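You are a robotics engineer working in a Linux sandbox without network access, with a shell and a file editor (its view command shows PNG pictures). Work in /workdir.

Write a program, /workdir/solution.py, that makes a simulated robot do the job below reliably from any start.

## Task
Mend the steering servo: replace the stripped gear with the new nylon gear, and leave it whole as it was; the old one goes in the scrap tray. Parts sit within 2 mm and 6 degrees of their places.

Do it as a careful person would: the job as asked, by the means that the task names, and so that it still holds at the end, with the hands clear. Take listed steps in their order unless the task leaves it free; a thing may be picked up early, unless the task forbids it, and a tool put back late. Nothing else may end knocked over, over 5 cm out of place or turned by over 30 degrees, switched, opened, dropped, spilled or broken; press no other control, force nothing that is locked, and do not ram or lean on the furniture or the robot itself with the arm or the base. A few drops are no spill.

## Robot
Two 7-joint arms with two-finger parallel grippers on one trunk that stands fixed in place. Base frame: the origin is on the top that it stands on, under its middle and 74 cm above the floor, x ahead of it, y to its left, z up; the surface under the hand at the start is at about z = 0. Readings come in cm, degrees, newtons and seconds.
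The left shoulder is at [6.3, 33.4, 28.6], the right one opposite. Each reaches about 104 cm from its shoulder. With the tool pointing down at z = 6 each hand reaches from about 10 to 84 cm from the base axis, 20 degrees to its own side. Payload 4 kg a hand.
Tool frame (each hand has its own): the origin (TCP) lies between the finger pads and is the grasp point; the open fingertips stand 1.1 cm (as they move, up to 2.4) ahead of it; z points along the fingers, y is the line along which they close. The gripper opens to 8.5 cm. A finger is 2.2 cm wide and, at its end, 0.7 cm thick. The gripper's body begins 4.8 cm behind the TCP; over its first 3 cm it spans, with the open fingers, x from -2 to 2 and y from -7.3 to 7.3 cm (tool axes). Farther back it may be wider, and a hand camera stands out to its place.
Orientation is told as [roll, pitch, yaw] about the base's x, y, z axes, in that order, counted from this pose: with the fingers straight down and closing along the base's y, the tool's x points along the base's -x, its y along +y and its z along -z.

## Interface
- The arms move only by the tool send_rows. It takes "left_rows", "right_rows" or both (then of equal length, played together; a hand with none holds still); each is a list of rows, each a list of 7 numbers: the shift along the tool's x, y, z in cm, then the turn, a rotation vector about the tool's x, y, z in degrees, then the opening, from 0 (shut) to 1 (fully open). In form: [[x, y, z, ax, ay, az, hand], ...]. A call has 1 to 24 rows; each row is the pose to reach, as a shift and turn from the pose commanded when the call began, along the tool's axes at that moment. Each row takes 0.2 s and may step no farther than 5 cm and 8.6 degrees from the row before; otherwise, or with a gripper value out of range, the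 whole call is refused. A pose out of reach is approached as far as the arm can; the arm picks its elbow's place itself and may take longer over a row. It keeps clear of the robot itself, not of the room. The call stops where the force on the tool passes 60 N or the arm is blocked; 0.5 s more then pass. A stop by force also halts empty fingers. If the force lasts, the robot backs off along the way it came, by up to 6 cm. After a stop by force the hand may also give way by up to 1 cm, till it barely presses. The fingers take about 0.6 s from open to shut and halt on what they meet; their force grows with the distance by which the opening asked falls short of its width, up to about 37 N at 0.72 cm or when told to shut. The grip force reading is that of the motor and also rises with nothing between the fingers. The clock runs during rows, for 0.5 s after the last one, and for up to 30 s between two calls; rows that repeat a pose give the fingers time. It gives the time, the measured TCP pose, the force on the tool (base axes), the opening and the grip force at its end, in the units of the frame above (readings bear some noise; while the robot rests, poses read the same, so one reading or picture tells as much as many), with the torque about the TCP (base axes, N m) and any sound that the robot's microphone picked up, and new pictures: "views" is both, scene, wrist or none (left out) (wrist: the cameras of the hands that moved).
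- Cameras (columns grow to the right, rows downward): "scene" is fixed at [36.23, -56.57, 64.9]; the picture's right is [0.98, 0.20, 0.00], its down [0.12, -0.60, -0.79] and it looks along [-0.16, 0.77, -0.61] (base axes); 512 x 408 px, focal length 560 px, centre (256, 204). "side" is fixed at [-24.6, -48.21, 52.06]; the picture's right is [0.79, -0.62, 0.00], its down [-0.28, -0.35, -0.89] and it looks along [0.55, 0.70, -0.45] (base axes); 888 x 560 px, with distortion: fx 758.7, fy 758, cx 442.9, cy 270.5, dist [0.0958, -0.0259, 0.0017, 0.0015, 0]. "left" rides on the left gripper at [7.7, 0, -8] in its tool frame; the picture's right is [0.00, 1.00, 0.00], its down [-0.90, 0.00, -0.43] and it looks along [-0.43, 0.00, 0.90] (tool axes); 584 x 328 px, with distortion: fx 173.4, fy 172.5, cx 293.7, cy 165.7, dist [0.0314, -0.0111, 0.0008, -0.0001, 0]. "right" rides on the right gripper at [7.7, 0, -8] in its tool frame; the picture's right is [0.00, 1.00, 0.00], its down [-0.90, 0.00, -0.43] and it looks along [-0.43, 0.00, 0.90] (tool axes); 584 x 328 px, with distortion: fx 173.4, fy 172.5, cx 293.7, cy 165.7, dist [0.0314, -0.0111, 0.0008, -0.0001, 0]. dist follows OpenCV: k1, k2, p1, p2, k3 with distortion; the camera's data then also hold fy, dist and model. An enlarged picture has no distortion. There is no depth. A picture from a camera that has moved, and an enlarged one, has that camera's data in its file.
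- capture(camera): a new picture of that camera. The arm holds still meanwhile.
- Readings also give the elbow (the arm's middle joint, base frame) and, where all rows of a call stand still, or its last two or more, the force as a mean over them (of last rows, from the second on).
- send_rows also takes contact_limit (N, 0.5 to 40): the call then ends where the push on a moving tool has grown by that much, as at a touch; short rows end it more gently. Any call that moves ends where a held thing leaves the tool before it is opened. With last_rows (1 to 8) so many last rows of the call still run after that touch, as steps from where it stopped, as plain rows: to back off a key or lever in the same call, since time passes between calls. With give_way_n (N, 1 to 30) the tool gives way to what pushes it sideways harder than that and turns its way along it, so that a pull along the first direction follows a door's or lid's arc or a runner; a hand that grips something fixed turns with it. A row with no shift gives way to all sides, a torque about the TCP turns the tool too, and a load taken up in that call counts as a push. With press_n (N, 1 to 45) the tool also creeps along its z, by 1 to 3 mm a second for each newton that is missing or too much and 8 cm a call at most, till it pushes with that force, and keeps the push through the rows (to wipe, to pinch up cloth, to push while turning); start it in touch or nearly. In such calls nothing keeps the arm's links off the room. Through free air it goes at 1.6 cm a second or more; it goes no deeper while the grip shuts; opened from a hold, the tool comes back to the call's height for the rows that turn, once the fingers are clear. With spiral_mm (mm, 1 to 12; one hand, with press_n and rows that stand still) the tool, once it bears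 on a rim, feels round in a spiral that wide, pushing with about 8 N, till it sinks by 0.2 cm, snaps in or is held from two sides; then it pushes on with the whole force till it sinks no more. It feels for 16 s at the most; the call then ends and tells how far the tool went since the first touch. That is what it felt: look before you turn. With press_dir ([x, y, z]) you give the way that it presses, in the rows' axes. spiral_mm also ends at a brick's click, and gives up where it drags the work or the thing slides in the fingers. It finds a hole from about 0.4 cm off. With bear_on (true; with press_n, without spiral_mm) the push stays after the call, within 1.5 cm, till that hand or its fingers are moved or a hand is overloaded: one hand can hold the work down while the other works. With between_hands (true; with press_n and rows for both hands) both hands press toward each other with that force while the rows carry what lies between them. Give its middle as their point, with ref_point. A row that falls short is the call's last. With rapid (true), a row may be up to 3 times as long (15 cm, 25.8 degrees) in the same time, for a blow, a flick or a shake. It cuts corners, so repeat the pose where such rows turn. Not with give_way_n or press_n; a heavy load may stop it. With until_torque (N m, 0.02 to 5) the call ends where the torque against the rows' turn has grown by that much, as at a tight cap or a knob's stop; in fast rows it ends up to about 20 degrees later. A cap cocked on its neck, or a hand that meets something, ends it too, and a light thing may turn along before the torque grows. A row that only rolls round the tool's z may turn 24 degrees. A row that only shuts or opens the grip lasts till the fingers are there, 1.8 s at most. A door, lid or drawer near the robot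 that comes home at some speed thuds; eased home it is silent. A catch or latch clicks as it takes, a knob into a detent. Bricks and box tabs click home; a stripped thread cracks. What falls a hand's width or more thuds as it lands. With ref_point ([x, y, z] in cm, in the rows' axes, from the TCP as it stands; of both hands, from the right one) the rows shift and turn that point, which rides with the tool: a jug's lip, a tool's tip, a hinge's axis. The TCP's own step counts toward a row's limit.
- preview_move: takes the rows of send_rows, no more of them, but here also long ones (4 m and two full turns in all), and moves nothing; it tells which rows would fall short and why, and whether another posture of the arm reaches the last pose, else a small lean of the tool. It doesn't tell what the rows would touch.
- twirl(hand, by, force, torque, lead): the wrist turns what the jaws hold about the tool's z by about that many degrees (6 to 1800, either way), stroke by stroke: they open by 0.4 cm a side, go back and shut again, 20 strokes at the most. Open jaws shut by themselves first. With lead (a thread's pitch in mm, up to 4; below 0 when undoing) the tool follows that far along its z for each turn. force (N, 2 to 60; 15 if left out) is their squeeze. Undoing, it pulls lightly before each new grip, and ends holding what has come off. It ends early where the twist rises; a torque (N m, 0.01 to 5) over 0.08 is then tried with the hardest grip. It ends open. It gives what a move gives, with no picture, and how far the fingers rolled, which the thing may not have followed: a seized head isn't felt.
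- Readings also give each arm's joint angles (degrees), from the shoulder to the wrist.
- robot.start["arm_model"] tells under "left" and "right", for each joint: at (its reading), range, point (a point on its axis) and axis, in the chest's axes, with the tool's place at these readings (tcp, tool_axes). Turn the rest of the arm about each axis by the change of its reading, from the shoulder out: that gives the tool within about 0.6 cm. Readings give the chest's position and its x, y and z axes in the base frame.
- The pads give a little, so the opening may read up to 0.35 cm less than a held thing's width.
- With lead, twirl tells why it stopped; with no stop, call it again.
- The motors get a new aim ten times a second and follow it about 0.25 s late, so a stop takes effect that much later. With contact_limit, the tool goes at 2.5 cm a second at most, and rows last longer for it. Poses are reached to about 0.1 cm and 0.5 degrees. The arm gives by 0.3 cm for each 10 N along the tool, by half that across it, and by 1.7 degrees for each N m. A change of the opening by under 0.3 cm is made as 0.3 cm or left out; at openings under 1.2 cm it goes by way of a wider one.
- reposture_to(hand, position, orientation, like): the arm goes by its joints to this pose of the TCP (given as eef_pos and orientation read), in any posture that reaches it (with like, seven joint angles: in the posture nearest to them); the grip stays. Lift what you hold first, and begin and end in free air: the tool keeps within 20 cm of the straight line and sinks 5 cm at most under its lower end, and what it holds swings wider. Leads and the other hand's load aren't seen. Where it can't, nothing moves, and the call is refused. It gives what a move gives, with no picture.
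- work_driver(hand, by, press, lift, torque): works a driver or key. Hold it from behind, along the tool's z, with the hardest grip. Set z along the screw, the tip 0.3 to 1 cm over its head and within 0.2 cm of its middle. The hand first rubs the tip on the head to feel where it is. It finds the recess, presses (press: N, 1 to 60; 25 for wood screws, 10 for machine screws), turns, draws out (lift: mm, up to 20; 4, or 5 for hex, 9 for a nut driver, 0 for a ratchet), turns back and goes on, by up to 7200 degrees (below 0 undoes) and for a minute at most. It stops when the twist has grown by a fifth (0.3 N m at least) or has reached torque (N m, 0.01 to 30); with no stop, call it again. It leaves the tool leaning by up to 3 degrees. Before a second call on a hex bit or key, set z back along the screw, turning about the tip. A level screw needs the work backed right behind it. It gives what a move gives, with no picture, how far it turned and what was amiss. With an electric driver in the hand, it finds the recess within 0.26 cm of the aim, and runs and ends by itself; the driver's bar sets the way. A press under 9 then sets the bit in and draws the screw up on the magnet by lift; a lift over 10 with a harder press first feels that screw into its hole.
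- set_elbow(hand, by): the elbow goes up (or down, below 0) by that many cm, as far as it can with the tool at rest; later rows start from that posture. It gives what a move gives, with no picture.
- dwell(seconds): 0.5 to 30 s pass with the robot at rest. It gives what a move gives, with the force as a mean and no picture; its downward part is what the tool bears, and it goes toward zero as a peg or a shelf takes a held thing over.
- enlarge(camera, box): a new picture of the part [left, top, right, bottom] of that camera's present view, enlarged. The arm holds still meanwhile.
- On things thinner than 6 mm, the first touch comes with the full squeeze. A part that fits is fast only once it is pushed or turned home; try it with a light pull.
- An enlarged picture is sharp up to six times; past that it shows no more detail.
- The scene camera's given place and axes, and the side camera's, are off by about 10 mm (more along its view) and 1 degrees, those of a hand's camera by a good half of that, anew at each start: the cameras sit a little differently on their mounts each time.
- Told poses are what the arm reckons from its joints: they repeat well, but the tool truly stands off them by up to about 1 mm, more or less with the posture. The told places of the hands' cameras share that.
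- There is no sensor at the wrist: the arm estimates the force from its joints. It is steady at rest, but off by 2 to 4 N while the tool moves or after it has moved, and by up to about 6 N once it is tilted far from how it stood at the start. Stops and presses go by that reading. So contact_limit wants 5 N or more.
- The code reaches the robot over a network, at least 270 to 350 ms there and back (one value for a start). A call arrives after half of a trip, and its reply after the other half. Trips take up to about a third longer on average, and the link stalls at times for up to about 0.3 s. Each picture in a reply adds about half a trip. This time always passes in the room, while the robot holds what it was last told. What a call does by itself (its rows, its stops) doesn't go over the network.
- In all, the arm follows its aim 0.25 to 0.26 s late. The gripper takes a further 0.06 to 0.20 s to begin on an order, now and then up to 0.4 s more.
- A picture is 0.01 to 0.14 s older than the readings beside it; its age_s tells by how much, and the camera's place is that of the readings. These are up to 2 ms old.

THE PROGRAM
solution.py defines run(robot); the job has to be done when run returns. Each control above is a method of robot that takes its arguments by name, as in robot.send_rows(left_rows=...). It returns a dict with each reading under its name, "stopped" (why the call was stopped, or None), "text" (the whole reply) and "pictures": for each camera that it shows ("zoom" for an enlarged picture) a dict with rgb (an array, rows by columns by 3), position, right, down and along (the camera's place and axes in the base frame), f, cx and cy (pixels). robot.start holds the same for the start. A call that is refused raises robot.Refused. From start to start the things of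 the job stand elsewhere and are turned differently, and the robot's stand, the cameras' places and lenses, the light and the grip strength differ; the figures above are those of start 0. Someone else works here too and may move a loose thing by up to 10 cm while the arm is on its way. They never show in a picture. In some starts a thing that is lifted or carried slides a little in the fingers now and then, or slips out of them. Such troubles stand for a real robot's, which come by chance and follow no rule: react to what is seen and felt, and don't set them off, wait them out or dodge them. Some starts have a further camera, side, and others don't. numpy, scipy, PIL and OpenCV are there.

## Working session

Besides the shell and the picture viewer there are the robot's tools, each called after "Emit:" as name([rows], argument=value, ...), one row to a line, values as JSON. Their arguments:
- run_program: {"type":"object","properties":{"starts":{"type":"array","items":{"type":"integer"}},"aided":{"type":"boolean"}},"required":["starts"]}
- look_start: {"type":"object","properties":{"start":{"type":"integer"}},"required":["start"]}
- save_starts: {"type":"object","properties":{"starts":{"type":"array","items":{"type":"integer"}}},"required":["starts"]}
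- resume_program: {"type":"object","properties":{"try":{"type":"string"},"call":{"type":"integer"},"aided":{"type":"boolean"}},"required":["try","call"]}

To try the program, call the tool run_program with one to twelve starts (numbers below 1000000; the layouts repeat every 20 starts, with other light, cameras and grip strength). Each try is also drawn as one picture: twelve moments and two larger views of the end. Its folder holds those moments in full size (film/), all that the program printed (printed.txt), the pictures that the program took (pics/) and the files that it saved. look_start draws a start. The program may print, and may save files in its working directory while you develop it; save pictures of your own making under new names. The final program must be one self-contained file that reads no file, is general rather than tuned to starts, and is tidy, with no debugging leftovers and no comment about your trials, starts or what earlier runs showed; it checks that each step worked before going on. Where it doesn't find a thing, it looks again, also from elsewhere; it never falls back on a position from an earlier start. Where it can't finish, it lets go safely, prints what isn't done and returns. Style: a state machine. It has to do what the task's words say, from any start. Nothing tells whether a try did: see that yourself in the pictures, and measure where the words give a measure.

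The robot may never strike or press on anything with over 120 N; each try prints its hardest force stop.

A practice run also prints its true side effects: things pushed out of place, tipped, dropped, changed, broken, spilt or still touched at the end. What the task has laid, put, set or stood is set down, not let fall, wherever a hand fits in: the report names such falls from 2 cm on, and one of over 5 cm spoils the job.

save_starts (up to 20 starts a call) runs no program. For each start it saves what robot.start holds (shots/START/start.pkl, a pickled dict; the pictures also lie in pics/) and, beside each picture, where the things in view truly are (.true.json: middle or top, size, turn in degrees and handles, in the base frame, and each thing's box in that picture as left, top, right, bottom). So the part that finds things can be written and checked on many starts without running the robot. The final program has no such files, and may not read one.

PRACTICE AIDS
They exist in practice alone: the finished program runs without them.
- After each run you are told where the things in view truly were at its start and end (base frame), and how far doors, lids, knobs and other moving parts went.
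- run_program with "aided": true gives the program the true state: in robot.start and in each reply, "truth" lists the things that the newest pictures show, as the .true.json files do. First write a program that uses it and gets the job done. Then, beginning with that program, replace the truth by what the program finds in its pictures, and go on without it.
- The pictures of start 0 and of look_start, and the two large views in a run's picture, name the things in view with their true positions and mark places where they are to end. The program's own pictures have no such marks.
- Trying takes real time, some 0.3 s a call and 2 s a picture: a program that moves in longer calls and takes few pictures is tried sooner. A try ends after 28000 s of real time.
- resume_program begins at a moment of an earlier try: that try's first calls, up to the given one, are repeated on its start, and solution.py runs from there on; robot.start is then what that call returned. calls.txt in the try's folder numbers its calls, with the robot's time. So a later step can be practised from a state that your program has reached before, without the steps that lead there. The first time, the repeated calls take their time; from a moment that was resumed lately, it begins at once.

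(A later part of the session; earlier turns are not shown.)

```bash
cd /workdir && wc -l src/*.py && cat src/00_head.py src/10_geometry.py src/20_shapes.py src/25_models.py
```

```text
   17 src/00_head.py
  151 src/10_geometry.py
   95 src/20_shapes.py
  198 src/25_models.py
  334 src/30_vision.py
  194 src/40_hand.py
  361 src/50_bench.py
  494 src/60_machine.py
 1844 total
"""Mend the steering servo: swap its stripped gear for the nylon one and close it again.

Every thing is found by fitting the edges of its model to pictures from a hand camera.
A state machine then moves one part at a time, and looks after each move to see that
the part is where it should be.  Lengths are in cm, angles in degrees, forces in N.
"""

from copy import copy
from dataclasses import dataclass
from enum import Enum, auto
from itertools import product

import cv2
import numpy as np
from scipy.optimize import least_squares, linprog
from scipy.spatial.transform import Rotation

# ---------------------------------------------------------------------------
# Geometry
# ---------------------------------------------------------------------------

UP = np.array([0.0, 0.0, 1.0])
POINTING_DOWN = np.diag([-1.0, 1.0, -1.0])


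def vec(*values):
    return np.array(values, float)


def norm(v):
    return np.linalg.norm(v, axis=-1)


def unit(v):
    return v / np.maximum(norm(v), 1e-9)[..., None]


def wrap(angle, period=360.0):
    return (angle + period / 2) % period - period / 2


def heading(angle):
    a = np.radians(angle)
    return np.stack([np.cos(a), np.sin(a), 0.0 * a], -1)


def bearing(v):
    return np.degrees(np.arctan2(v[1], v[0]))


def turn(rotation_vector):
    return Rotation.from_rotvec(rotation_vector, degrees=True).as_matrix()


def turn_vector(matrix):
    return Rotation.from_matrix(matrix).as_rotvec(degrees=True)


def least_turn(start, end):
    """The rotation vector that takes one direction to the other."""
    hinge = np.cross(start, end)
    angle = np.degrees(np.arctan2(norm(hinge), start @ end))
    return (unit(hinge) if norm(hinge) > 1e-8 else vec(1, 0, 0)) * angle


def at_height(point, z):
    return vec(point[0], point[1], z)


class Pose:
    """A rigid placement.  Its rotation is a yaw about z followed by a lean."""

    def __init__(self, pos=(0, 0, 0), rot=None):
        self.pos = np.array(pos, float)
        self.rot = np.eye(3) if rot is None else rot

    @classmethod
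    def of(cls, pos, yaw=0.0, lean=(0, 0, 0)):
        return cls(pos, turn(lean) @ turn(yaw * UP))

    def __matmul__(self, other):
        return Pose(self.out(other.pos), self.rot @ other.rot)

    def inverse(self):
        return Pose(-self.pos @ self.rot, self.rot.T)

    def out(self, points):
        return np.asarray(points, float) @ self.rot.T + self.pos

    def into(self, points):
        return (np.asarray(points, float) - self.pos) @ self.rot

    def shifted(self, shift):
        return Pose(self.pos + shift, self.rot)

    def spun(self, angle):
        return Pose(self.pos, self.rot @ turn(angle * UP))

    def swung(self, rotation_vector, pivot):
        rot = turn(rotation_vector)
        return Pose(pivot + rot @ (self.pos - pivot), rot @ self.rot)

    def angle_to(self, other):
        return norm(turn_vector(self.rot.T @ other.rot))

    @property
    def axis(self):
        return self.rot[:, 2]

    @property
    def tilt(self):
        return np.degrees(np.arccos(np.clip(self.axis[2], -1, 1)))

    @property
    def lean(self):
        return least_turn(UP, self.axis)

    @property
    def yaw(self):
        return bearing((turn(-self.lean) @ self.rot)[:, 0])

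    @property
    def upright(self):
        return Pose.of(self.pos, self.yaw)


class Block:
    """An upright box, or with one half width a cylinder, in some frame."""

    def __init__(self, half, low, high, centre=(0, 0)):
        self.round = np.isscalar(half)
        self.half = vec(*np.broadcast_to(half, 2), (high - low) / 2)
        self.centre = vec(*centre, (high + low) / 2)

    def shifted(self, shift):
        block = Block(self.half[0] if self.round else self.half[:2], -self.half[2], self.half[2])
        block.centre = self.centre + shift
        return block

    def corners(self):
        """Points along the rims of the bottom and of the top."""
        rim = heading(np.arange(0, 360, 15 if self.round else 45))
        rim = rim if self.round else np.round(rim)
        return self.centre + self.half * np.vstack([rim - UP, rim + UP])

    def distance(self, points):
        q = np.abs(points - self.centre)
        if self.round:
            q = np.stack([norm(q[..., :2]), q[..., 2]], -1) - self.half[1:]
        else:
            q = q - self.half
        return norm(np.maximum(q, 0)) + np.minimum(q.max(-1), 0)

    def hides(self, points, eye):
        """Which of the lines from the points to the eye pass through the block."""
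        start, way = points - self.centre, eye - points
        way = np.where(np.abs(way) < 1e-9, 1e-9, way)
        a, b = (-self.half - start) / way, (self.half - start) / way
        enter = np.maximum(np.minimum(a, b).max(-1), 0)
        leave = np.minimum(np.maximum(a, b).min(-1), 1)
        hit = enter < leave
        if self.round:
            s, w = start[:, :2], way[:, :2]
            nearest = np.minimum(np.maximum(-(s * w).sum(-1) / (w * w).sum(-1), enter), leave)
            hit &= norm(s + nearest[:, None] * w) < self.half[0]
        return hit


class Shape:
    """The edges of a part as sample points, and the blocks that make up its body.

    A sample has a point, a direction, the normals of the two faces that meet there,
    a radius if the edge is rounded and shows only as a silhouette, and the least
    cosine between a face's normal and the line of sight at which it shows.
    """

    def __init__(self, *blocks):
        self.blocks = list(blocks)
        self.samples = np.zeros((0, 14))

    def plus(self, other=None, shift=(0, 0, 0)):
        """A copy, to which another shape may be joined."""
        other = other or Shape()
        shape = Shape(*self.blocks, *(block.shifted(shift) for block in other.blocks))
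        shape.samples = np.vstack([self.samples, other.samples + np.pad(shift, (0, 11))])
        return shape

    def edge(self, points, direction, face_a, face_b, radius=0.0, least=0.02):
        columns = np.broadcast_arrays(points, direction, face_a, face_b)
        rows = np.hstack([*columns, np.full((len(points), 2), (radius, least))])
        self.samples = np.vstack([self.samples, rows])
        return self

    def ring(self, radius, z, centre=(0, 0), facing=1, count=48):
        out = heading((np.arange(count) + 0.5) * 360 / count)
        return self.edge(vec(*centre, z) + radius * out, np.cross(UP, out), facing * UP, out)

    def line(self, start, end, face_a, face_b, radius=0.0, step=0.25):
        start, end = vec(*start), vec(*end)
        count = max(1, int(norm(end - start) / step + 0.5))
        share = (np.arange(count) + 0.5) / count
        return self.edge(start + share[:, None] * (end - start), unit(end - start),
                         face_a, face_b, radius)

    def rod(self, radius, low, high, centre=(0, 0), step=0.1):
        for side in (1, -1):
            ends = [(*centre, low), (*centre, high)][::side]
            self.line(*ends, np.zeros(3), np.zeros(3), radius, step)
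        return self

    def teeth(self, count, root, tip, z, facing=1, widths=(0.25, 0.25), phase=0.0, centre=(0, 0)):
        """The outline of a toothed face; from behind, only the tips of the teeth show."""
        land, gap = widths[0] / 2, widths[1] / 2
        share = vec(gap - 0.5, -land, land, 0.5 - gap, 0.5 + gap)
        angles = (np.arange(count)[:, None] + share) * 360 / count + phase
        corners = heading(angles) * vec(root, tip, tip, root, root)[:, None] + vec(*centre, z)
        for k in range(4):
            along = unit(corners[:, k + 1] - corners[:, k])
            flank, least = (np.cross(along, UP), 0.02) if k == 1 else (facing * UP, 0.25)
            self.edge((corners[:, k] + corners[:, k + 1]) / 2, along, facing * UP, flank, 0.0, least)
        return self

    def ridges(self, count, radius, low, high):
        """The stripes that a ring of teeth shows from the side."""
        out = heading(np.arange(count) * 360 / count)
        for z in np.linspace(low, high, 4)[1:-1]:
            self.edge(radius * out + z * UP, UP, out, out, 0.0, 0.8)
        return self

    def box(self, half, low, high, radius, centre=(0, 0), step=0.25, foot=True):
        """A box whose top and upright edges are rounded."""
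        middle = vec(*centre, 0)
        reach = vec(*half, 0) - radius * vec(1, 1, 0)
        for angle in range(0, 360, 90):
            out, along = heading(angle), heading(angle + 90.0)
            start, end = middle + reach * (out - along), middle + reach * (out + along)
            top, rim = (high - radius) * UP, low * UP + radius * out
            self.line(start + top, end + top, UP, out, radius, step)
            if foot:
                self.line(start + rim, end + rim, -UP, out, 0.0, step)
                self.line(end + low * UP, end + top, out, along, radius, step)
        return self

    def seen(self, pose, view, cover=()):
        """The visible samples: their points and directions in the part's frame."""
        point, direction, face_a, face_b = (self.samples[:, k:k + 3] for k in (0, 3, 6, 9))
        radius, least = self.samples[:, 12:].T
        eye = pose.into(view.pose.pos)
        ray = unit(eye - point)
        front_a, front_b = (ray * face_a).sum(1) > least, (ray * face_b).sum(1) > least
        rod = norm(face_a) == 0
        shows = np.where(radius > 0, (front_a != front_b) | rod, front_a | front_b)
        across = unit(np.cross(direction, ray))
        side = np.where((across * (face_a + face_b)).sum(1) < 0, -1.0, 1.0)
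        point = point + (radius * side)[:, None] * across
        index = np.flatnonzero(shows)
        point, direction, ray = point[index], direction[index], ray[index]
        keep = view.clear(pose.out(point), cover)
        for block in self.blocks:
            keep &= ~block.hides(point + 0.06 * ray, eye)
        return point[keep], direction[keep], index[keep]




# ---------------------------------------------------------------------------
# The things of the job.  Each model has its origin at its foot, with z up.
# ---------------------------------------------------------------------------

BOARD_TOP = 1.1
BOARD_HALF = vec(22.0, 9.5)
BOARD_COLOUR = (99, 130, 158)
PIN_SPACING = 1.7
DECK = 4.4
BRASS_GEAR = vec(-PIN_SPACING, 0, DECK + 0.2)
PEG_SHOULDER = 0.5
PEG_ENTRY = 1.0
TRAY_FLOOR = 0.4
TRAY_RIM = vec(4.11, 3.36, 0)


@dataclass
class Model:
    plain: Shape        # the edges that look the same however a round thing is spun
    outline: Shape      # these and smooth stand-ins for the teeth, for the coarse search
    detail: Shape       # all edges
    colour: tuple
    period: float = 360.0       # the spin after which it looks the same
    tilts: tuple = (0,)         # the tilts at which it can be set down

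    def __post_init__(self):
        self.blocks = self.plain.blocks
        self.corners = np.vstack([block.corners() for block in self.blocks])
        self.core = np.vstack([(3 * block.corners() + block.centre) / 4 for block in self.blocks])
        self.hull = np.vstack([self.corners, self.detail.samples[:, :3]])
        self.radius = norm(self.corners[:, :2]).max()
        self.height = self.corners[:, 2].max()
        self.middle = self.height / 2 * UP
        self.round = self.period < 90

    def bottom(self, pose):
        return pose.out(self.hull)[:, 2].min()

    def lying(self, rot, place):
        """The pose in which the thing, so turned, lies with its middle over the place."""
        pose = Pose(place - rot @ self.middle, rot)
        return pose.shifted((place[2] - self.bottom(pose)) * UP)

    def footprint(self, pose):
        """An upright frame under the thing's middle, and how far it extends along its axes."""
        frame = Pose.of(at_height(pose.out(self.middle), self.bottom(pose)), bearing(pose.rot[:, 0]))
        return frame, np.abs(frame.into(pose.out(self.corners))[:, :2]).max(0)


@dataclass
class Grip:
    height: float       # the place on the thing's axis
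    width: float
    depth: float        # how far the fingertips reach past that place
    spin: float = 0.0   # of the line along which the fingers close, from the thing's y
    floor: float = 0.2  # how far the fingertips stay above the thing's lowest point


@dataclass
class Handling:
    seat: np.ndarray    # its foot's place in the servo
    entry: float        # how far above that it comes free
    grip: Grip
    spare: Grip = None  # for when it lies so that the usual grip is not to be had
    pitch: float = 360.0    # it fits its seat at spins this far apart
    alike: float = 360.0    # and is as it was at spins this far apart
    snaps: bool = False


def wheel(shape, low, high, centre=(0, 0), phase=0.0):
    for z, facing in ((high, 1), (low, -1)):
        shape.teeth(36, 1.15, 1.258, z, facing, (0.27, 0.18), phase, centre)
    return shape


def pinion(shape, z, centre=(0, 0), phase=0.0):
    return shape.teeth(12, 0.388, 0.494, z, 1, (0.28, 0.23), phase, centre)


def gear_model(colour):
    low, high, top = 0.467, 0.943, 1.6
    plain = Shape(Block(0.33, 0.02, low), Block(1.14, low, high), Block(0.4, high, top))
    plain.ridges(72, 1.25, low, high).ring(0.165, top, count=20)
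    plain.ring(0.35, 0, facing=-1, count=20).ring(0.165, 0, facing=-1, count=20)
    outline = plain.plus().ring(1.2, high).ring(1.22, low, facing=-1).ring(0.44, top, count=20)
    detail = pinion(wheel(plain.plus(), low, high), top, phase=-2.5)
    return Model(plain, outline, detail, colour, 30.0, (0, 34, 66, 138, 180))


def output_gear_model():
    low, high, collar, top = 1.03, 1.53, 2.32, 3.25
    plain = Shape(Block(0.33, 0.02, top - 0.02), Block(1.14, low, high), Block(0.45, high, collar))
    plain.ridges(72, 1.25, low, high).rod(0.35, 0.1, 0.9).rod(0.467, 1.65, 2.25).rod(0.379, 2.5, 3.1)
    plain.ring(0.35, 0, facing=-1, count=24).ring(0.17, 0, facing=-1, count=16)
    plain.ring(0.379, top - 0.097, count=24).ring(0.292, top, count=20)
    outline = plain.plus().ring(1.2, high).ring(1.22, low, facing=-1)
    detail = wheel(plain.plus(), low, high)
    return Model(plain, outline, detail, (170, 165, 160), 10.0, (0, 57, 115, 180))


def horn_model():
    low, top = 0.835, 1.25
    plain = Shape(Block(0.6, 0.02, low), Block(1.27, low, top))
    plain.ring(1.293, top).ring(1.293, low, facing=-1)
    plain.ring(0.64, 0, facing=-1, count=24).ring(0.39, 0, facing=-1, count=20)
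    detail = plain.plus()
    for angle in range(0, 360, 45):
        detail.ring(0.115, top, 0.954 * heading(angle)[:2], count=8)
    return Model(plain, plain, detail, (48, 81, 148), 45.0, (0, 50, 78, 180))


def cover_model():
    top = 2.47
    shape = Shape(Block((3.92, 1.66), 0.02, top - 0.06))
    shape.box((4.01, 1.752), 0.07, top, 0.16).ring(0.52, top, (1.9, 0), count=24)
    hollow = vec(3.72, 1.46, 0)
    for angle in range(0, 360, 90):
        out, along = heading(angle), heading(angle + 90.0)
        shape.line(hollow * (out - along), hollow * (out + along), -UP, -UP)
    return Model(shape, shape, shape, (168, 55, 52), 360.0, (0, 90, 180))


def servo_model():
    plate, clamp, brass = 1.0, 2.145, BRASS_GEAR[:2]
    plain = Shape(Block((5.7, 3.5), 0, plate - 0.05), Block((3.95, 1.7), 0, 4.1, (-0.2, 0)),
                  Block((3.7, 1.5), 0, DECK, (-0.2, 0)), Block(1.14, DECK, 4.72, brass),
                  Block(0.42, DECK, 5.3, brass), Block((3.15, 2.6), 0, clamp - 0.05))
    plain.box((5.8, 3.6), 0, plate, 0.15, foot=False)
    for side in (1, -1):
        plain.box((3.215, 0.43), plate, clamp, 0.05, (0, 2.215 * side), foot=False)
        plain.line((1.71 + 0.59 * side, -3.5, plate), (1.71, -2.7, plate), UP, UP, step=0.12)
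        for end in (1, -1):
            plain.ring(0.31, 2.28, (2.4 * end, 2.2 * side), count=12)
    outline = plain.plus().ring(1.2, 4.736, brass)
    teeth = pinion(wheel(Shape(), DECK, 4.736, brass, 3.8), 5.325, brass, 11.4)
    teeth.teeth(9, 0.222, 0.32, 4.83, 1, (0.28, 0.23), 14.9, (-3.268, 0))
    teeth.samples = teeth.samples[::3]
    return Model(plain, outline, plain.plus(teeth), (70, 70, 70))


def peg_model():
    shape = Shape(Block(0.98, 0, PEG_SHOULDER - 0.02), Block(0.13, 0, PEG_SHOULDER + PEG_ENTRY))
    shape.ring(1.02, PEG_SHOULDER).ring(1.05, 0, facing=-1).rod(0.145, 0.7, 1.3)
    return Model(shape, shape, shape, (202, 164, 116), 0.0)


def tray_model():
    top = 2.6
    shape = Shape(Block((3.7, 2.95), 0.1, TRAY_FLOOR - 0.05))
    for angle in range(0, 360, 90):
        out, along = heading(angle), heading(angle + 90.0)
        middle, reach = TRAY_RIM * out, (TRAY_RIM - 0.5) * along
        wall = np.abs(0.12 * out + (TRAY_RIM - 0.15) * along)
        shape.blocks.append(Block(wall[:2], 1.2, top - 0.1, middle[:2]))
        for inset, z, face, radius in ((0.0, top - 0.16, UP, 0.16), (0.19, 0.2, -UP, 0.2)):
            centre = middle - inset * out + z * UP
            shape.line(centre - reach, centre + reach, face, out - 0.13 * UP, radius)
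    return Model(shape, shape, shape, (236, 200, 53), 180.0)


class Thing:
    """Something on the bench, with what it sits on and where; without a place it is lost."""

    def __init__(self, name, model, handling=None):
        self.name, self.model, self.handling = name, model, handling
        self.home = handling and Pose(handling.seat)
        self.host = self.place = self.last_seen = None

    @property
    def pose(self):
        if self.host is None or self.place is None:
            return self.place
        return self.host.pose and self.host.pose @ self.place

    @property
    def middle(self):
        return self.pose.out(self.model.middle)

    def clear_opening(self, width):
        """The opening at which the fingers are clear of the thing, if they grip it at that width."""
        return min(max(width, self.handling.grip.width) + JAW_PLAY, FULL_OPENING)

    def steadied(self, pose):
        """The pose, spun back by whole teeth toward the last one if the part lies face down."""
        if not self.pose or pose.tilt < 45:
            return pose
        spin = (self.pose.inverse() @ pose).yaw
        return pose.spun(wrap(spin, self.handling.pitch) - spin)

    def lose(self):
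        self.last_seen = self.middle if self.pose else self.last_seen
        self.host = self.place = None

    def put(self, pose, host=None):
        self.host = host
        self.place = host.pose.inverse() @ pose if host else pose
```

```bash
cd /workdir && cat src/30_vision.py
```

```text
# ---------------------------------------------------------------------------
# Vision
# ---------------------------------------------------------------------------

SURE_FIT = 0.42             # the share of a model's edges that must show in a picture
DOUBTFUL_FIT = 0.24         # and the share that is worth a closer look
PINNED = 6                  # so many edge samples must hold a fit in every direction
FAINT_EDGE = 0.07
FLAT = (0.003, 0.03)        # the slack in height and lean of a thing that stands flat
PROPPED = (0.1, 1.0)        # of one that rests on an edge
FREE = (0.4, 6.0)           # and of one that may lie anyhow
FINE_STAGES = (0.1, 0.03), (0.06, 0.02), (0.04, 0.015), (0.04, 0.015)


class View:
    """An undistorted picture with its camera's pose and what blocks its sight."""

    def __init__(self, picture, mount=Pose(), cover=()):
        u, _, vt = np.linalg.svd(np.stack([picture[k] for k in ("right", "down", "along")], 1))
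        self.told = Pose(picture["position"], u @ vt)
        self.pose = self.told @ mount
        self.rgb = picture["rgb"]
        self.f = picture["f"]
        self.centre = vec(picture["cx"], picture["cy"]) - 0.5
        self.size = vec(*self.rgb.shape[1::-1])
        self.cover = cover
        self.gradient_cache = {}

    def project(self, points, pose=None):
        q = (pose or self.pose).into(points)
        return self.centre + self.f * q[..., :2] / np.maximum(q[..., 2:], 0.1)

    def contains(self, points):
        pixels = self.project(points)
        return ((pixels > 3) & (pixels < self.size - 4)).all(-1)

    def ray(self, pixels):
        q = (np.asarray(pixels, float) - self.centre) / self.f
        return np.concatenate([q, np.ones_like(q[..., :1])], -1) @ self.pose.rot.T

    def ground(self, pixels, z):
        ray = self.ray(pixels)
        return self.pose.pos + ray * ((z - self.pose.pos[2]) / ray[..., 2:])

    def slid(self, pose, point, z):
        """The pose moved along the line of sight through the point, till its foot is at z."""
        return pose.shifted(self.ground(self.project(point), point[2] + z - pose.pos[2]) - point)

    def scale(self, point):
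        """Pixels for each cm at the point."""
        return self.f / max(self.pose.into(point)[2], 1.0)

    def normals(self, points, directions):
        pixels = self.project(points)
        along = unit(self.project(points + 0.01 * directions) - pixels)
        return pixels, along[:, ::-1] * vec(1, -1)

    def gradients(self, blur):
        """Colour gradients along the columns and the rows, scaled to a step's height."""
        blur = round(max(blur, 0.9) * 4) / 4
        if blur not in self.gradient_cache:
            image = cv2.GaussianBlur(np.log(self.rgb.astype(np.float32) + 40), (0, 0), blur)
            self.gradient_cache[blur] = [
                cv2.Scharr(image, -1, dx, 1 - dx, scale=2.5 * (blur + 0.4) / 32) for dx in (1, 0)]
        return self.gradient_cache[blur]

    def edge_field(self, blur):
        """Edge directions as doubled angles, of length near 1 on any clear edge."""
        gx, gy = self.gradients(blur)
        xx, yy, xy = (gx * gx).sum(2), (gy * gy).sum(2), (gx * gy).sum(2)
        energy = xx + yy
        level = energy + 0.5 * cv2.GaussianBlur(energy, (0, 0), 2.5 * blur) + FAINT_EDGE ** 2
        return np.dstack([(xx - yy) / level, 2 * xy / level])

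    def clear(self, points, cover=()):
        """Which of the points lie in the picture with nothing before them."""
        clear = self.contains(points)
        for frame, blocks in (*cover, *self.cover):
            near, far = frame.into(points), frame.into(self.pose.pos)
            for block in blocks:
                clear &= ~block.hides(near, far)
        return clear

    def yellow_outline(self):
        """The view with nothing in it but the filled outline of its largest yellow patch."""
        tints = tint(cv2.GaussianBlur(self.rgb, (0, 0), 1.0))
        yellow = tints[..., 1] + 1.5 * np.maximum(tints[..., 0], 0) < -0.45
        patches, _ = cv2.findContours(np.uint8(yellow), cv2.RETR_EXTERNAL, cv2.CHAIN_APPROX_SIMPLE)
        view = copy(self)
        view.rgb, view.gradient_cache = np.full_like(self.rgb, 100), {}
        for hull in sorted(map(cv2.convexHull, patches), key=cv2.contourArea)[-1:]:
            cv2.fillConvexPoly(view.rgb, hull, (200, 200, 200))
        return view

    def colours(self, points):
        """The tints at a grid of points."""
        pixels = self.project(points).astype(np.float32)
        return tint(cv2.remap(self.rgb, pixels, None, cv2.INTER_LINEAR))


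def tint(rgb):
    """Redness, blueness and brightness; a change of the light only adds to these."""
    red, green, blue = np.moveaxis(np.log(np.asarray(rgb, float) + 10), -1, 0)
    return np.stack([red - green, blue - green, (red + green + blue) / 3], -1)


def likeness(tints, colour):
    wanted = tint(colour)
    spread = 0.12 + 0.25 * norm(wanted[:2])
    return np.exp(-0.5 * norm((tints - wanted) / vec(spread, spread, 0.5)) ** 2)


def bluish(tints):
    return (tints[..., 0] < -0.05) & (tints[..., 1] > 0.04) & (tints[..., 1] < 0.42)


def doubled(normals):
    return np.stack([normals[:, 0] ** 2 - normals[:, 1] ** 2, 2 * normals[:, 0] * normals[:, 1]], 1)


def scan(shape, view, guesses, radius, grain, cover=()):
    """Slides each guessed pose over the picture; gives (score, pose), best first."""
    scale = view.scale(guesses[0].pos)
    stride = max(1, int(grain * scale))
    steps = int(radius * scale / stride) + 1
    field = view.edge_field(grain * scale)[::stride, ::stride]
    field = np.pad(field, ((steps, steps + 1), (steps, steps + 1), (0, 0)))
    windows = np.lib.stride_tricks.sliding_window_view(field, (2 * steps + 1,) * 2, (0, 1))
    results = []
    for guess in guesses:
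        points, directions, _ = shape.seen(guess, view, cover)
        if len(points) < 12:
            continue
        pixels, normals = view.normals(guess.out(points), directions @ guess.rot.T)
        column, row = np.round(pixels / stride).astype(int).T
        scores = np.tensordot(doubled(normals).astype(np.float32), windows[row, column], 2)
        best = np.unravel_index(scores.argmax(), scores.shape)
        middle = guess.out(points.mean(0))
        moved = view.ground(view.project(middle) + stride * (vec(*best[::-1]) - steps), middle[2])
        results.append((scores[best] / np.sqrt(len(points) + 10), guess.shifted(moved - middle)))
    return sorted(results, key=lambda result: -result[0])


class Match:
    """For each visible sample of a shape, the edge found nearest to it in a view."""

    def __init__(self, shape, pose, view, reach, blur, cover=()):
        self.view = view
        points, directions, index = shape.seen(pose, view, cover)
        self.visible = len(points)
        self.points, self.index = points, index
        self.normals = self.pixels = np.zeros((0, 2))
        if not len(points):
            return
        pixels, normals = view.normals(pose.out(points), directions @ pose.rot.T)
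        scale = view.scale(pose.pos)
        reach = max(reach * scale, 1.5)
        offsets = np.linspace(-reach - 1, reach + 1, 2 * int(min(reach, 12)) + 7)
        probes = (pixels[:, None] + offsets[:, None] * normals[:, None]).astype(np.float32)
        gx, gy = (cv2.remap(g, probes, None, cv2.INTER_LINEAR) for g in view.gradients(blur * scale))
        nx, ny = normals[:, 0, None, None], normals[:, 1, None, None]
        across, along = norm(gx * nx + gy * ny), norm(gx * ny - gy * nx)
        before, peak, after = across[:, :-2], across[:, 1:-1], across[:, 2:]
        good = (peak > before) & (peak >= after) & (peak > FAINT_EDGE) & (along[:, 1:-1] < 0.6 * peak)
        merit = good * peak ** 0.5 * np.exp(-(offsets[1:-1] / reach) ** 2)
        rows = np.flatnonzero(good.any(1))
        best = merit.argmax(1)[rows]
        a, b, c = before[rows, best], peak[rows, best], after[rows, best]
        shift = offsets[1 + best] + (offsets[1] - offsets[0]) * (a - c) / (2 * (a - 2 * b + c))
        self.points, self.index, self.normals = points[rows], index[rows], normals[rows]
        self.pixels = pixels[rows] + shift[:, None] * self.normals

    def errors(self, pose, camera=None):
        offsets = self.view.project(pose.out(self.points), camera) - self.pixels
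        return (offsets * self.normals).sum(1)


@dataclass
class Fit:
    pose: Pose = None
    fitting: int = 0        # so many of the visible edge samples lie on an edge in the picture
    visible: int = 0
    pinning: float = 0.0    # and so many of them hold it in its weakest direction

    @property
    def share(self):
        return self.fitting / (self.visible + 10)

    @property
    def merit(self):
        return self.fitting * self.share


def nudged(pose, change):
    return Pose(pose.pos + change[:3], turn(change[3:]) @ pose.rot)


def refine(shape, view, pose, slack, stages, cover=()):
    """Pulls the shape's edges onto those in the view.

    slack is how far the height (cm) and the lean (degrees) may stray from the guess;
    each stage is the reach of the edge search and the blur, both in cm.
    """
    weight = 1 / vec(5, 5, slack[0], slack[1], slack[1], 20)
    change = np.zeros(6)
    for reach, blur in stages:
        match = Match(shape, nudged(pose, change), view, reach, blur, cover)
        spread = max(0.3 * reach * view.scale(pose.pos), 0.5)

        def errors(x):
            return match.errors(nudged(pose, x)) / spread

        for _ in range(4):
            error = errors(change)
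            slope = np.stack([(errors(change + d) - error) / 1e-3 for d in 1e-3 * np.eye(6)], 1)
            trust = 0.15 / (1 + error ** 2) ** 2
            change -= np.linalg.solve(slope.T @ (trust[:, None] * slope) + np.diag(weight ** 2),
                                      slope.T @ (trust * error) + weight ** 2 * change)
    normals = match.normals[np.abs(errors(change)) < 2]
    pinning = np.linalg.eigvalsh(normals.T @ normals)[0]
    return Fit(nudged(pose, change), len(normals), match.visible, pinning)


def locate(model, view, guesses, radius, slack, cover=()):
    """The best fit of the model near one of the guessed poses."""
    grain, fits = max(0.09, 0.04 * model.radius), [Fit()]
    stages = (4 * grain, grain), (2 * grain, grain), (0.15, 0.08)
    ranked = [pose for _, pose in scan(model.outline, view, guesses, radius, grain, cover)]
    found = ranked[:3] + [pose for pose in ranked[3:] if pose.tilt < 1][:1]
    for pose in ranked[3:]:
        if len(found) < 7 and all(pose.angle_to(other) > 15 for other in found):
            found.append(pose)
    found = [refine(model.outline, view, pose, slack, stages, cover).pose for pose in found]
    spins = np.unique(np.linspace(-0.5, 0.5, 21) * model.period * model.round)
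    for pose in found + guesses * (len(guesses) == 1):
        spun = [pose.spun(spin) for spin in spins]
        for _, start in scan(model.detail, view, spun, max(0.35, 3 * grain), 0.03, cover)[:1]:
            fits.append(refine(model.detail, view, start, slack, FINE_STAGES, cover))
    best = max(fits, key=lambda fit: fit.merit)
    for _ in range(2):
        if model.round and slack == FREE and DOUBTFUL_FIT < best.share < 0.55:
            middle = best.pose.out(model.middle)
            near = [best.pose.swung(best.pose.rot @ vec(x, y, spin), middle)
                    for x in range(-6, 7, 3) for y in range(-6, 7, 3) for spin in (-4, -2, 0, 2, 4)]
            fits += [refine(model.detail, view, start, slack, FINE_STAGES, cover)
                     for _, start in scan(model.detail, view, near, 0.3, 0.03, cover)[:6]]
            best = max(fits, key=lambda fit: fit.merit)
    if model.period == 360 and best.pose:
        reversed_fit = refine(model.detail, view, best.pose.spun(180), slack, FINE_STAGES, cover)
        if reversed_fit.fitting > best.fitting + 8:
            return reversed_fit
    return best


def tumbled(model, view, point, cover):
    """Likely poses of a thing that has fallen onto another, where the view shows the point."""
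    guesses = [Pose(view.ground(view.project(point), height) - rot @ model.middle, rot)
               for height in (3.5, 6.0) for rot in Rotation.random(800, 0).as_matrix()]
    stages = [(share * model.radius, 0.05 * model.radius) for share in (0.28, 0.16, 0.08, 0.04)]
    fits = [refine(model.outline, view, pose, (1.5, 15.0), stages, cover)
            for _, pose in scan(model.outline, view, guesses, 2.5, 0.07 * model.radius, cover)[:40]]
    return [fit.pose for fit in sorted(fits, key=lambda fit: -fit.merit)[:8]]


def sight(model, view, pose, cover):
    """The (match, pose) of an upright thing for a camera that may be well off, or None."""
    middle = pose.out(model.middle)
    guesses = [view.slid(pose, middle, BOARD_TOP + rise) for rise in (0, -0.8, 0.8)]
    fit = locate(model, view, guesses, 2.0, (1.0, 1.5), cover)
    if fit.share > SURE_FIT:
        return Match(model.detail, fit.pose, view, 0.05, 0.015, cover), fit.pose
    return None


def solve_mount(sightings):
    """From (match, pose) pairs of one upright thing: the camera's mount, the thing, the misfit."""
    first = sightings[0][1]

    def unpack(x):
        pose = Pose.of((first.pos[0] + x[6], first.pos[1] + x[7], BOARD_TOP), first.yaw + x[8])
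        return nudged(Pose(), x[:6]), pose, x[9:].reshape(-1, 3)

    def errors(x):
        camera, pose, strays = unpack(x)
        misses = [match.errors(pose.shifted(stray), match.view.told @ camera) / 3
                  for (match, _), stray in zip(sightings, strays)]
        return np.concatenate([*misses, x[:6], strays.ravel() / 0.03])

    camera, pose, strays = unpack(least_squares(errors, np.zeros(9 + 3 * len(sightings))).x)
    return camera, pose, norm(strays).max()


def grid(xs, ys, z):
    x, y = np.meshgrid(xs, ys)
    return np.dstack([x, y, np.full(x.shape, z)])


def find_board(view):
    """The board's frame: on the table, x along the board and y away from the robot."""
    step = 0.4
    points = grid(np.arange(-10, 75, step), np.arange(-45, 55, step), BOARD_TOP)
    blue = bluish(view.colours(points)).astype(np.uint8)
    count, labels = cv2.connectedComponents(cv2.morphologyEx(blue, cv2.MORPH_OPEN, np.ones((5, 5))))
    edges = Shape().box(BOARD_HALF, 0, BOARD_TOP, 0.0, step=1.0, foot=False)
    for label in range(1, count):
        region = points[labels == label][:, :2].astype(np.float32)
        centre, size, angle = cv2.minAreaRect(region)
        if size[0] < size[1]:
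            size, angle = size[::-1], angle + 90
        filled = len(region) * step ** 2 > 0.5 * np.prod(2 * BOARD_HALF)
        if filled and np.abs(size - 2 * BOARD_HALF).max() < 3:
            stages = (1.5, 0.3), (0.8, 0.2), (0.5, 0.0)
            fit = refine(edges, view, Pose.of((*centre, 0), angle), (1.0, FLAT[1]), stages)
            if fit.share > 0.55:
                board = Pose.of(at_height(fit.pose.pos, 0), fit.pose.yaw)
                return board.spun(180 * (board.into(vec(0, 0, 0))[1] > 0))
    return None


def spots(view, board, model, height):
    """Places on and round the board that have the model's colour and size: (strength, point)."""
    step = 0.25
    points = board.out(grid(np.arange(-36, 36, step), np.arange(-28, 16, step), height))
    tints = view.colours(points)
    clear = view.clear(points.reshape(-1, 3)).reshape(points.shape[:2])
    plain = clear & bluish(tints)
    if plain.sum() < 100:
        return []
    tints += tint(BOARD_COLOUR) - np.median(tints[plain], 0)
    like = likeness(tints, model.colour) * clear
    size = model.radius / step
    strength = cv2.GaussianBlur(like, (0, 0), 0.5 * size) - cv2.GaussianBlur(like, (0, 0), 1.3 * size)
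    peaks = (strength > 0.03) & (strength == cv2.dilate(strength, np.ones((int(2 * size),) * 2)))
    return list(zip(strength[peaks], points[peaks]))
```

```bash
cd /workdir && cat src/40_hand.py
```

```text
# ---------------------------------------------------------------------------
# The hands.  A hand's frame is that of its tool, turned so that z points up.
# ---------------------------------------------------------------------------

FULL_OPENING = 8.5
JAW_PLAY = 1.1      # the fingers go round a part so much wider than it
SQUEEZE = 1.0       # and are told to close so much narrower
WRIST_HEIGHT = 31.0
TOUCH = 6.0


class Setback(Exception):
    """A step did not work as meant; the job goes on from what is known now."""


class Shortfall(Setback):
    """A hand did not get where it was sent."""


def fingertip(opening):
    """How far the fingertips stand ahead of the TCP."""
    return np.sqrt(32.7 - (opening / 2 - 0.6) ** 2) - 3.3


def finger_blocks(opening):
    tip, half = -fingertip(opening), opening / 2
    blocks = [Block((2.2, 7.0), 4.8, 9.0)]
    for side in (1, -1):
        blocks += [Block((1.1, 0.37), tip, tip + 3.8, (0, side * (half + 0.35))),
                   Block((0.8, 0.45), tip + 0.8, tip + 3.8, (0, side * (half + 1.15))),
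                   Block((1.5, 1.8), tip + 3.8, 4.8, (0, side * (half + 1.9)))]
    return blocks


def hand_points(*openings):
    """Points on the fingers at these openings, on the camera and on the wrist."""
    blocks = [Block((2.2, 2.5), 6.5, 11.0, (-7.7, 0)), Block(5.0, 9.0, WRIST_HEIGHT)]
    for opening in openings:
        blocks += finger_blocks(opening)
    return np.vstack([block.corners() for block in blocks])


class Hand:
    def __init__(self, robot, side):
        self.robot, self.side = robot, side
        self.reading = robot.start
        self.shoulder = vec(*robot.start["chest position"]) + robot.start["arm_model"][side]["point"][1]
        self.lens = View(robot.start["pictures"][side])
        self.camera = self.pose.inverse() @ self.lens.told
        self.mount = Pose()
        self.calibrated = False
        self.aim = self.pose
        self.asked = FULL_OPENING
        self.barred = []        # poses that the hand could not get to
        self.sounds = ""

    def read(self, name):
        return np.array(self.reading[f"{self.side}_{name}"], float)

    @property
    def pose(self):
        rotation = Rotation.from_euler("xyz", self.read("orientation"), degrees=True)
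        return Pose(self.read("eef_pos"), rotation.as_matrix())

    @property
    def opening(self):
        return float(self.read("grip_width"))

    @property
    def load(self):
        return -self.read("contact_force")[2]

    def twist(self, pose):
        """How far the wrist is rolled from the middle of its range."""
        return wrap(pose.yaw - bearing(pose.pos - self.shoulder) + 180)

    def strain(self, pose):
        """A cost that grows toward the ends of the arm's reach."""
        span = norm(pose.out(WRIST_HEIGHT * UP) - self.shoulder)
        return (0.7 * max(29 - span, 0, span - 70) + max(abs(self.twist(pose)) - 125, 0) / 8
                + pose.tilt / 10 + (max(pose.tilt - 20, 0) / 15) ** 2)

    def route(self, start, goal, step, turn_step=8.0):
        """Poses from start to goal that swing round the shoulder and keep the wrist in range."""
        twists = [self.twist(start), self.twist(goal)]
        if start is self.aim:
            roll = self.read("joint angles")[6] * (1 if self.side == "right" else -1)
            twists[0] = roll + wrap(twists[0] - roll)
        if abs(twists[1] - twists[0]) > 345:
            twists[1] = twists[0] + wrap(twists[1] - twists[0])
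        ends = [vec(norm((pose.pos - self.shoulder)[:2]), bearing(pose.pos - self.shoulder),
                    pose.pos[2], twist, *pose.lean) for pose, twist in zip((start, goal), twists)]
        change = ends[1] - ends[0]
        length = norm(vec(change[0], np.radians(change[1]) * max(ends[0][0], ends[1][0]), change[2]))
        turning = abs(change[1] + change[3]) + norm(change[4:])
        count = int(max(length / step, turning / turn_step)) + 1
        return [Pose.of(at_height(self.shoulder + radius * heading(azimuth), z),
                        azimuth + twist - 180, lean)
                for radius, azimuth, z, twist, *lean in np.linspace(*ends, count + 1)[1:]]

    def rows(self, poses):
        steps = [self.aim.inverse() @ pose for pose in poses]
        rows = [[*POINTING_DOWN @ step.pos, *POINTING_DOWN @ turn_vector(step.rot),
                 self.asked / FULL_OPENING] for step in steps]
        return {f"{self.side}_rows": np.array(rows).tolist()}

    def reaches(self, goal, height):
        """Whether the arm can get to the goal by way of that height."""
        if any(norm(goal.pos - pose.pos) < 1.5 and goal.angle_to(pose) < 12 for pose in self.barred):
            return False
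        above = Pose(at_height(goal.pos, max(goal.pos[2], height)), goal.rot)
        rows = self.rows([*self.route(self.aim, above, 12.0, 40.0), goal])
        if "every row is in reach" in self.robot.preview_move(**rows)["text"]:
            return True
        self.barred.append(goal)
        return False

    def send(self, poses, **options):
        """Plays the poses; says whether the call ran to its end."""
        for first in range(0, len(poses), 20):
            chunk = poses[first:first + 20]
            self.reading = self.robot.send_rows(**self.rows(chunk), **options)
            self.sounds += "".join(line for line in self.reading["text"].splitlines() if "heard" in line)
            self.aim = chunk[-1]
            if self.reading["stopped"] or norm(self.pose.pos - self.aim.pos) > 1.5:
                self.aim = self.pose
                if "left the tool" in (self.reading["stopped"] or ""):
                    raise Setback(f"something slipped out of the {self.side} hand")
                return False
        return True

    def move(self, goal, step=3.0):
        """Goes through free air to the goal."""
        for _ in range(2):
            if not self.send([*self.route(self.aim, goal, step), goal]):
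                break
            miss = np.r_[self.pose.pos - goal.pos, turn_vector(self.pose.rot @ goal.rot.T)]
            if norm(miss[:3]) < 0.3 and norm(miss[3:]) < 1.5:
                self.aim = nudged(goal, 0.3 * miss)
                return
            self.aim = self.pose
        self.barred.append(goal)
        raise Shortfall(f"the {self.side} hand did not get where it was sent")

    def rise(self, height, step=3.0):
        if self.aim.pos[2] < height - 0.3:
            self.move(Pose(at_height(self.aim.pos, height), self.aim.rot), step)

    def travel(self, goal, height):
        """Goes to the goal, crossing the bench no lower than that height."""
        self.rise(height)
        if goal.pos[2] < height:
            self.move(Pose(at_height(goal.pos, height), goal.rot))
        self.move(goal)

    def sink(self, depth, step, limit=TOUCH):
        """Goes straight down by that much, or till it touches; says whether it touched."""
        start, count = self.aim, int(depth / step) + 1
        poses = [start.shifted(-drop * UP) for drop in np.linspace(0, depth, count + 1)[1:]]
        if self.send(poses, contact_limit=limit):
            return False
        self.aim = Pose(at_height(start.pos, self.pose.pos[2]), start.rot)
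        return True

    def press(self, force, slide=(0, 0, 0), **options):
        """Pushes down with that force, and may slide sideways; the push stays till it eases off."""
        shares = np.minimum(np.arange(1, 9) / 5, 1)
        self.send([self.aim.shifted(share * vec(*slide)) for share in shares], press_n=force,
                  press_dir=(POINTING_DOWN @ -self.aim.rot[2]).tolist(), **options)

    def ease_off(self):
        self.press(2)
        self.aim = Pose(self.pose.pos, self.aim.rot)

    def jaws(self, opening):
        opening = float(np.clip(opening, 0, FULL_OPENING))
        if abs(opening - self.asked) > 0.05:
            self.asked = opening
            self.send([self.aim])

    def look(self, point=None, radius=None):
        """An enlarged picture of what lies within the radius of the point, or the whole view."""
        middle, half = self.lens.size / 2, self.lens.size / 2
        if point is not None:
            camera = self.pose @ self.camera @ self.mount
            distance = norm(point - camera.pos)
            depth = max(camera.into(point)[2], 1.0)
            half = half * np.clip(self.lens.f * radius * distance / depth ** 2 / half[1], 1 / 6, 1)
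            middle = np.clip(self.lens.project(point, camera), half, self.lens.size - half)
        box = np.round([*middle - half, *middle + half]).astype(int).tolist()
        picture = self.robot.enlarge(camera=self.side, box=box)["pictures"]["zoom"]
        return View(picture, self.mount, [(self.pose, finger_blocks(self.opening))])
```

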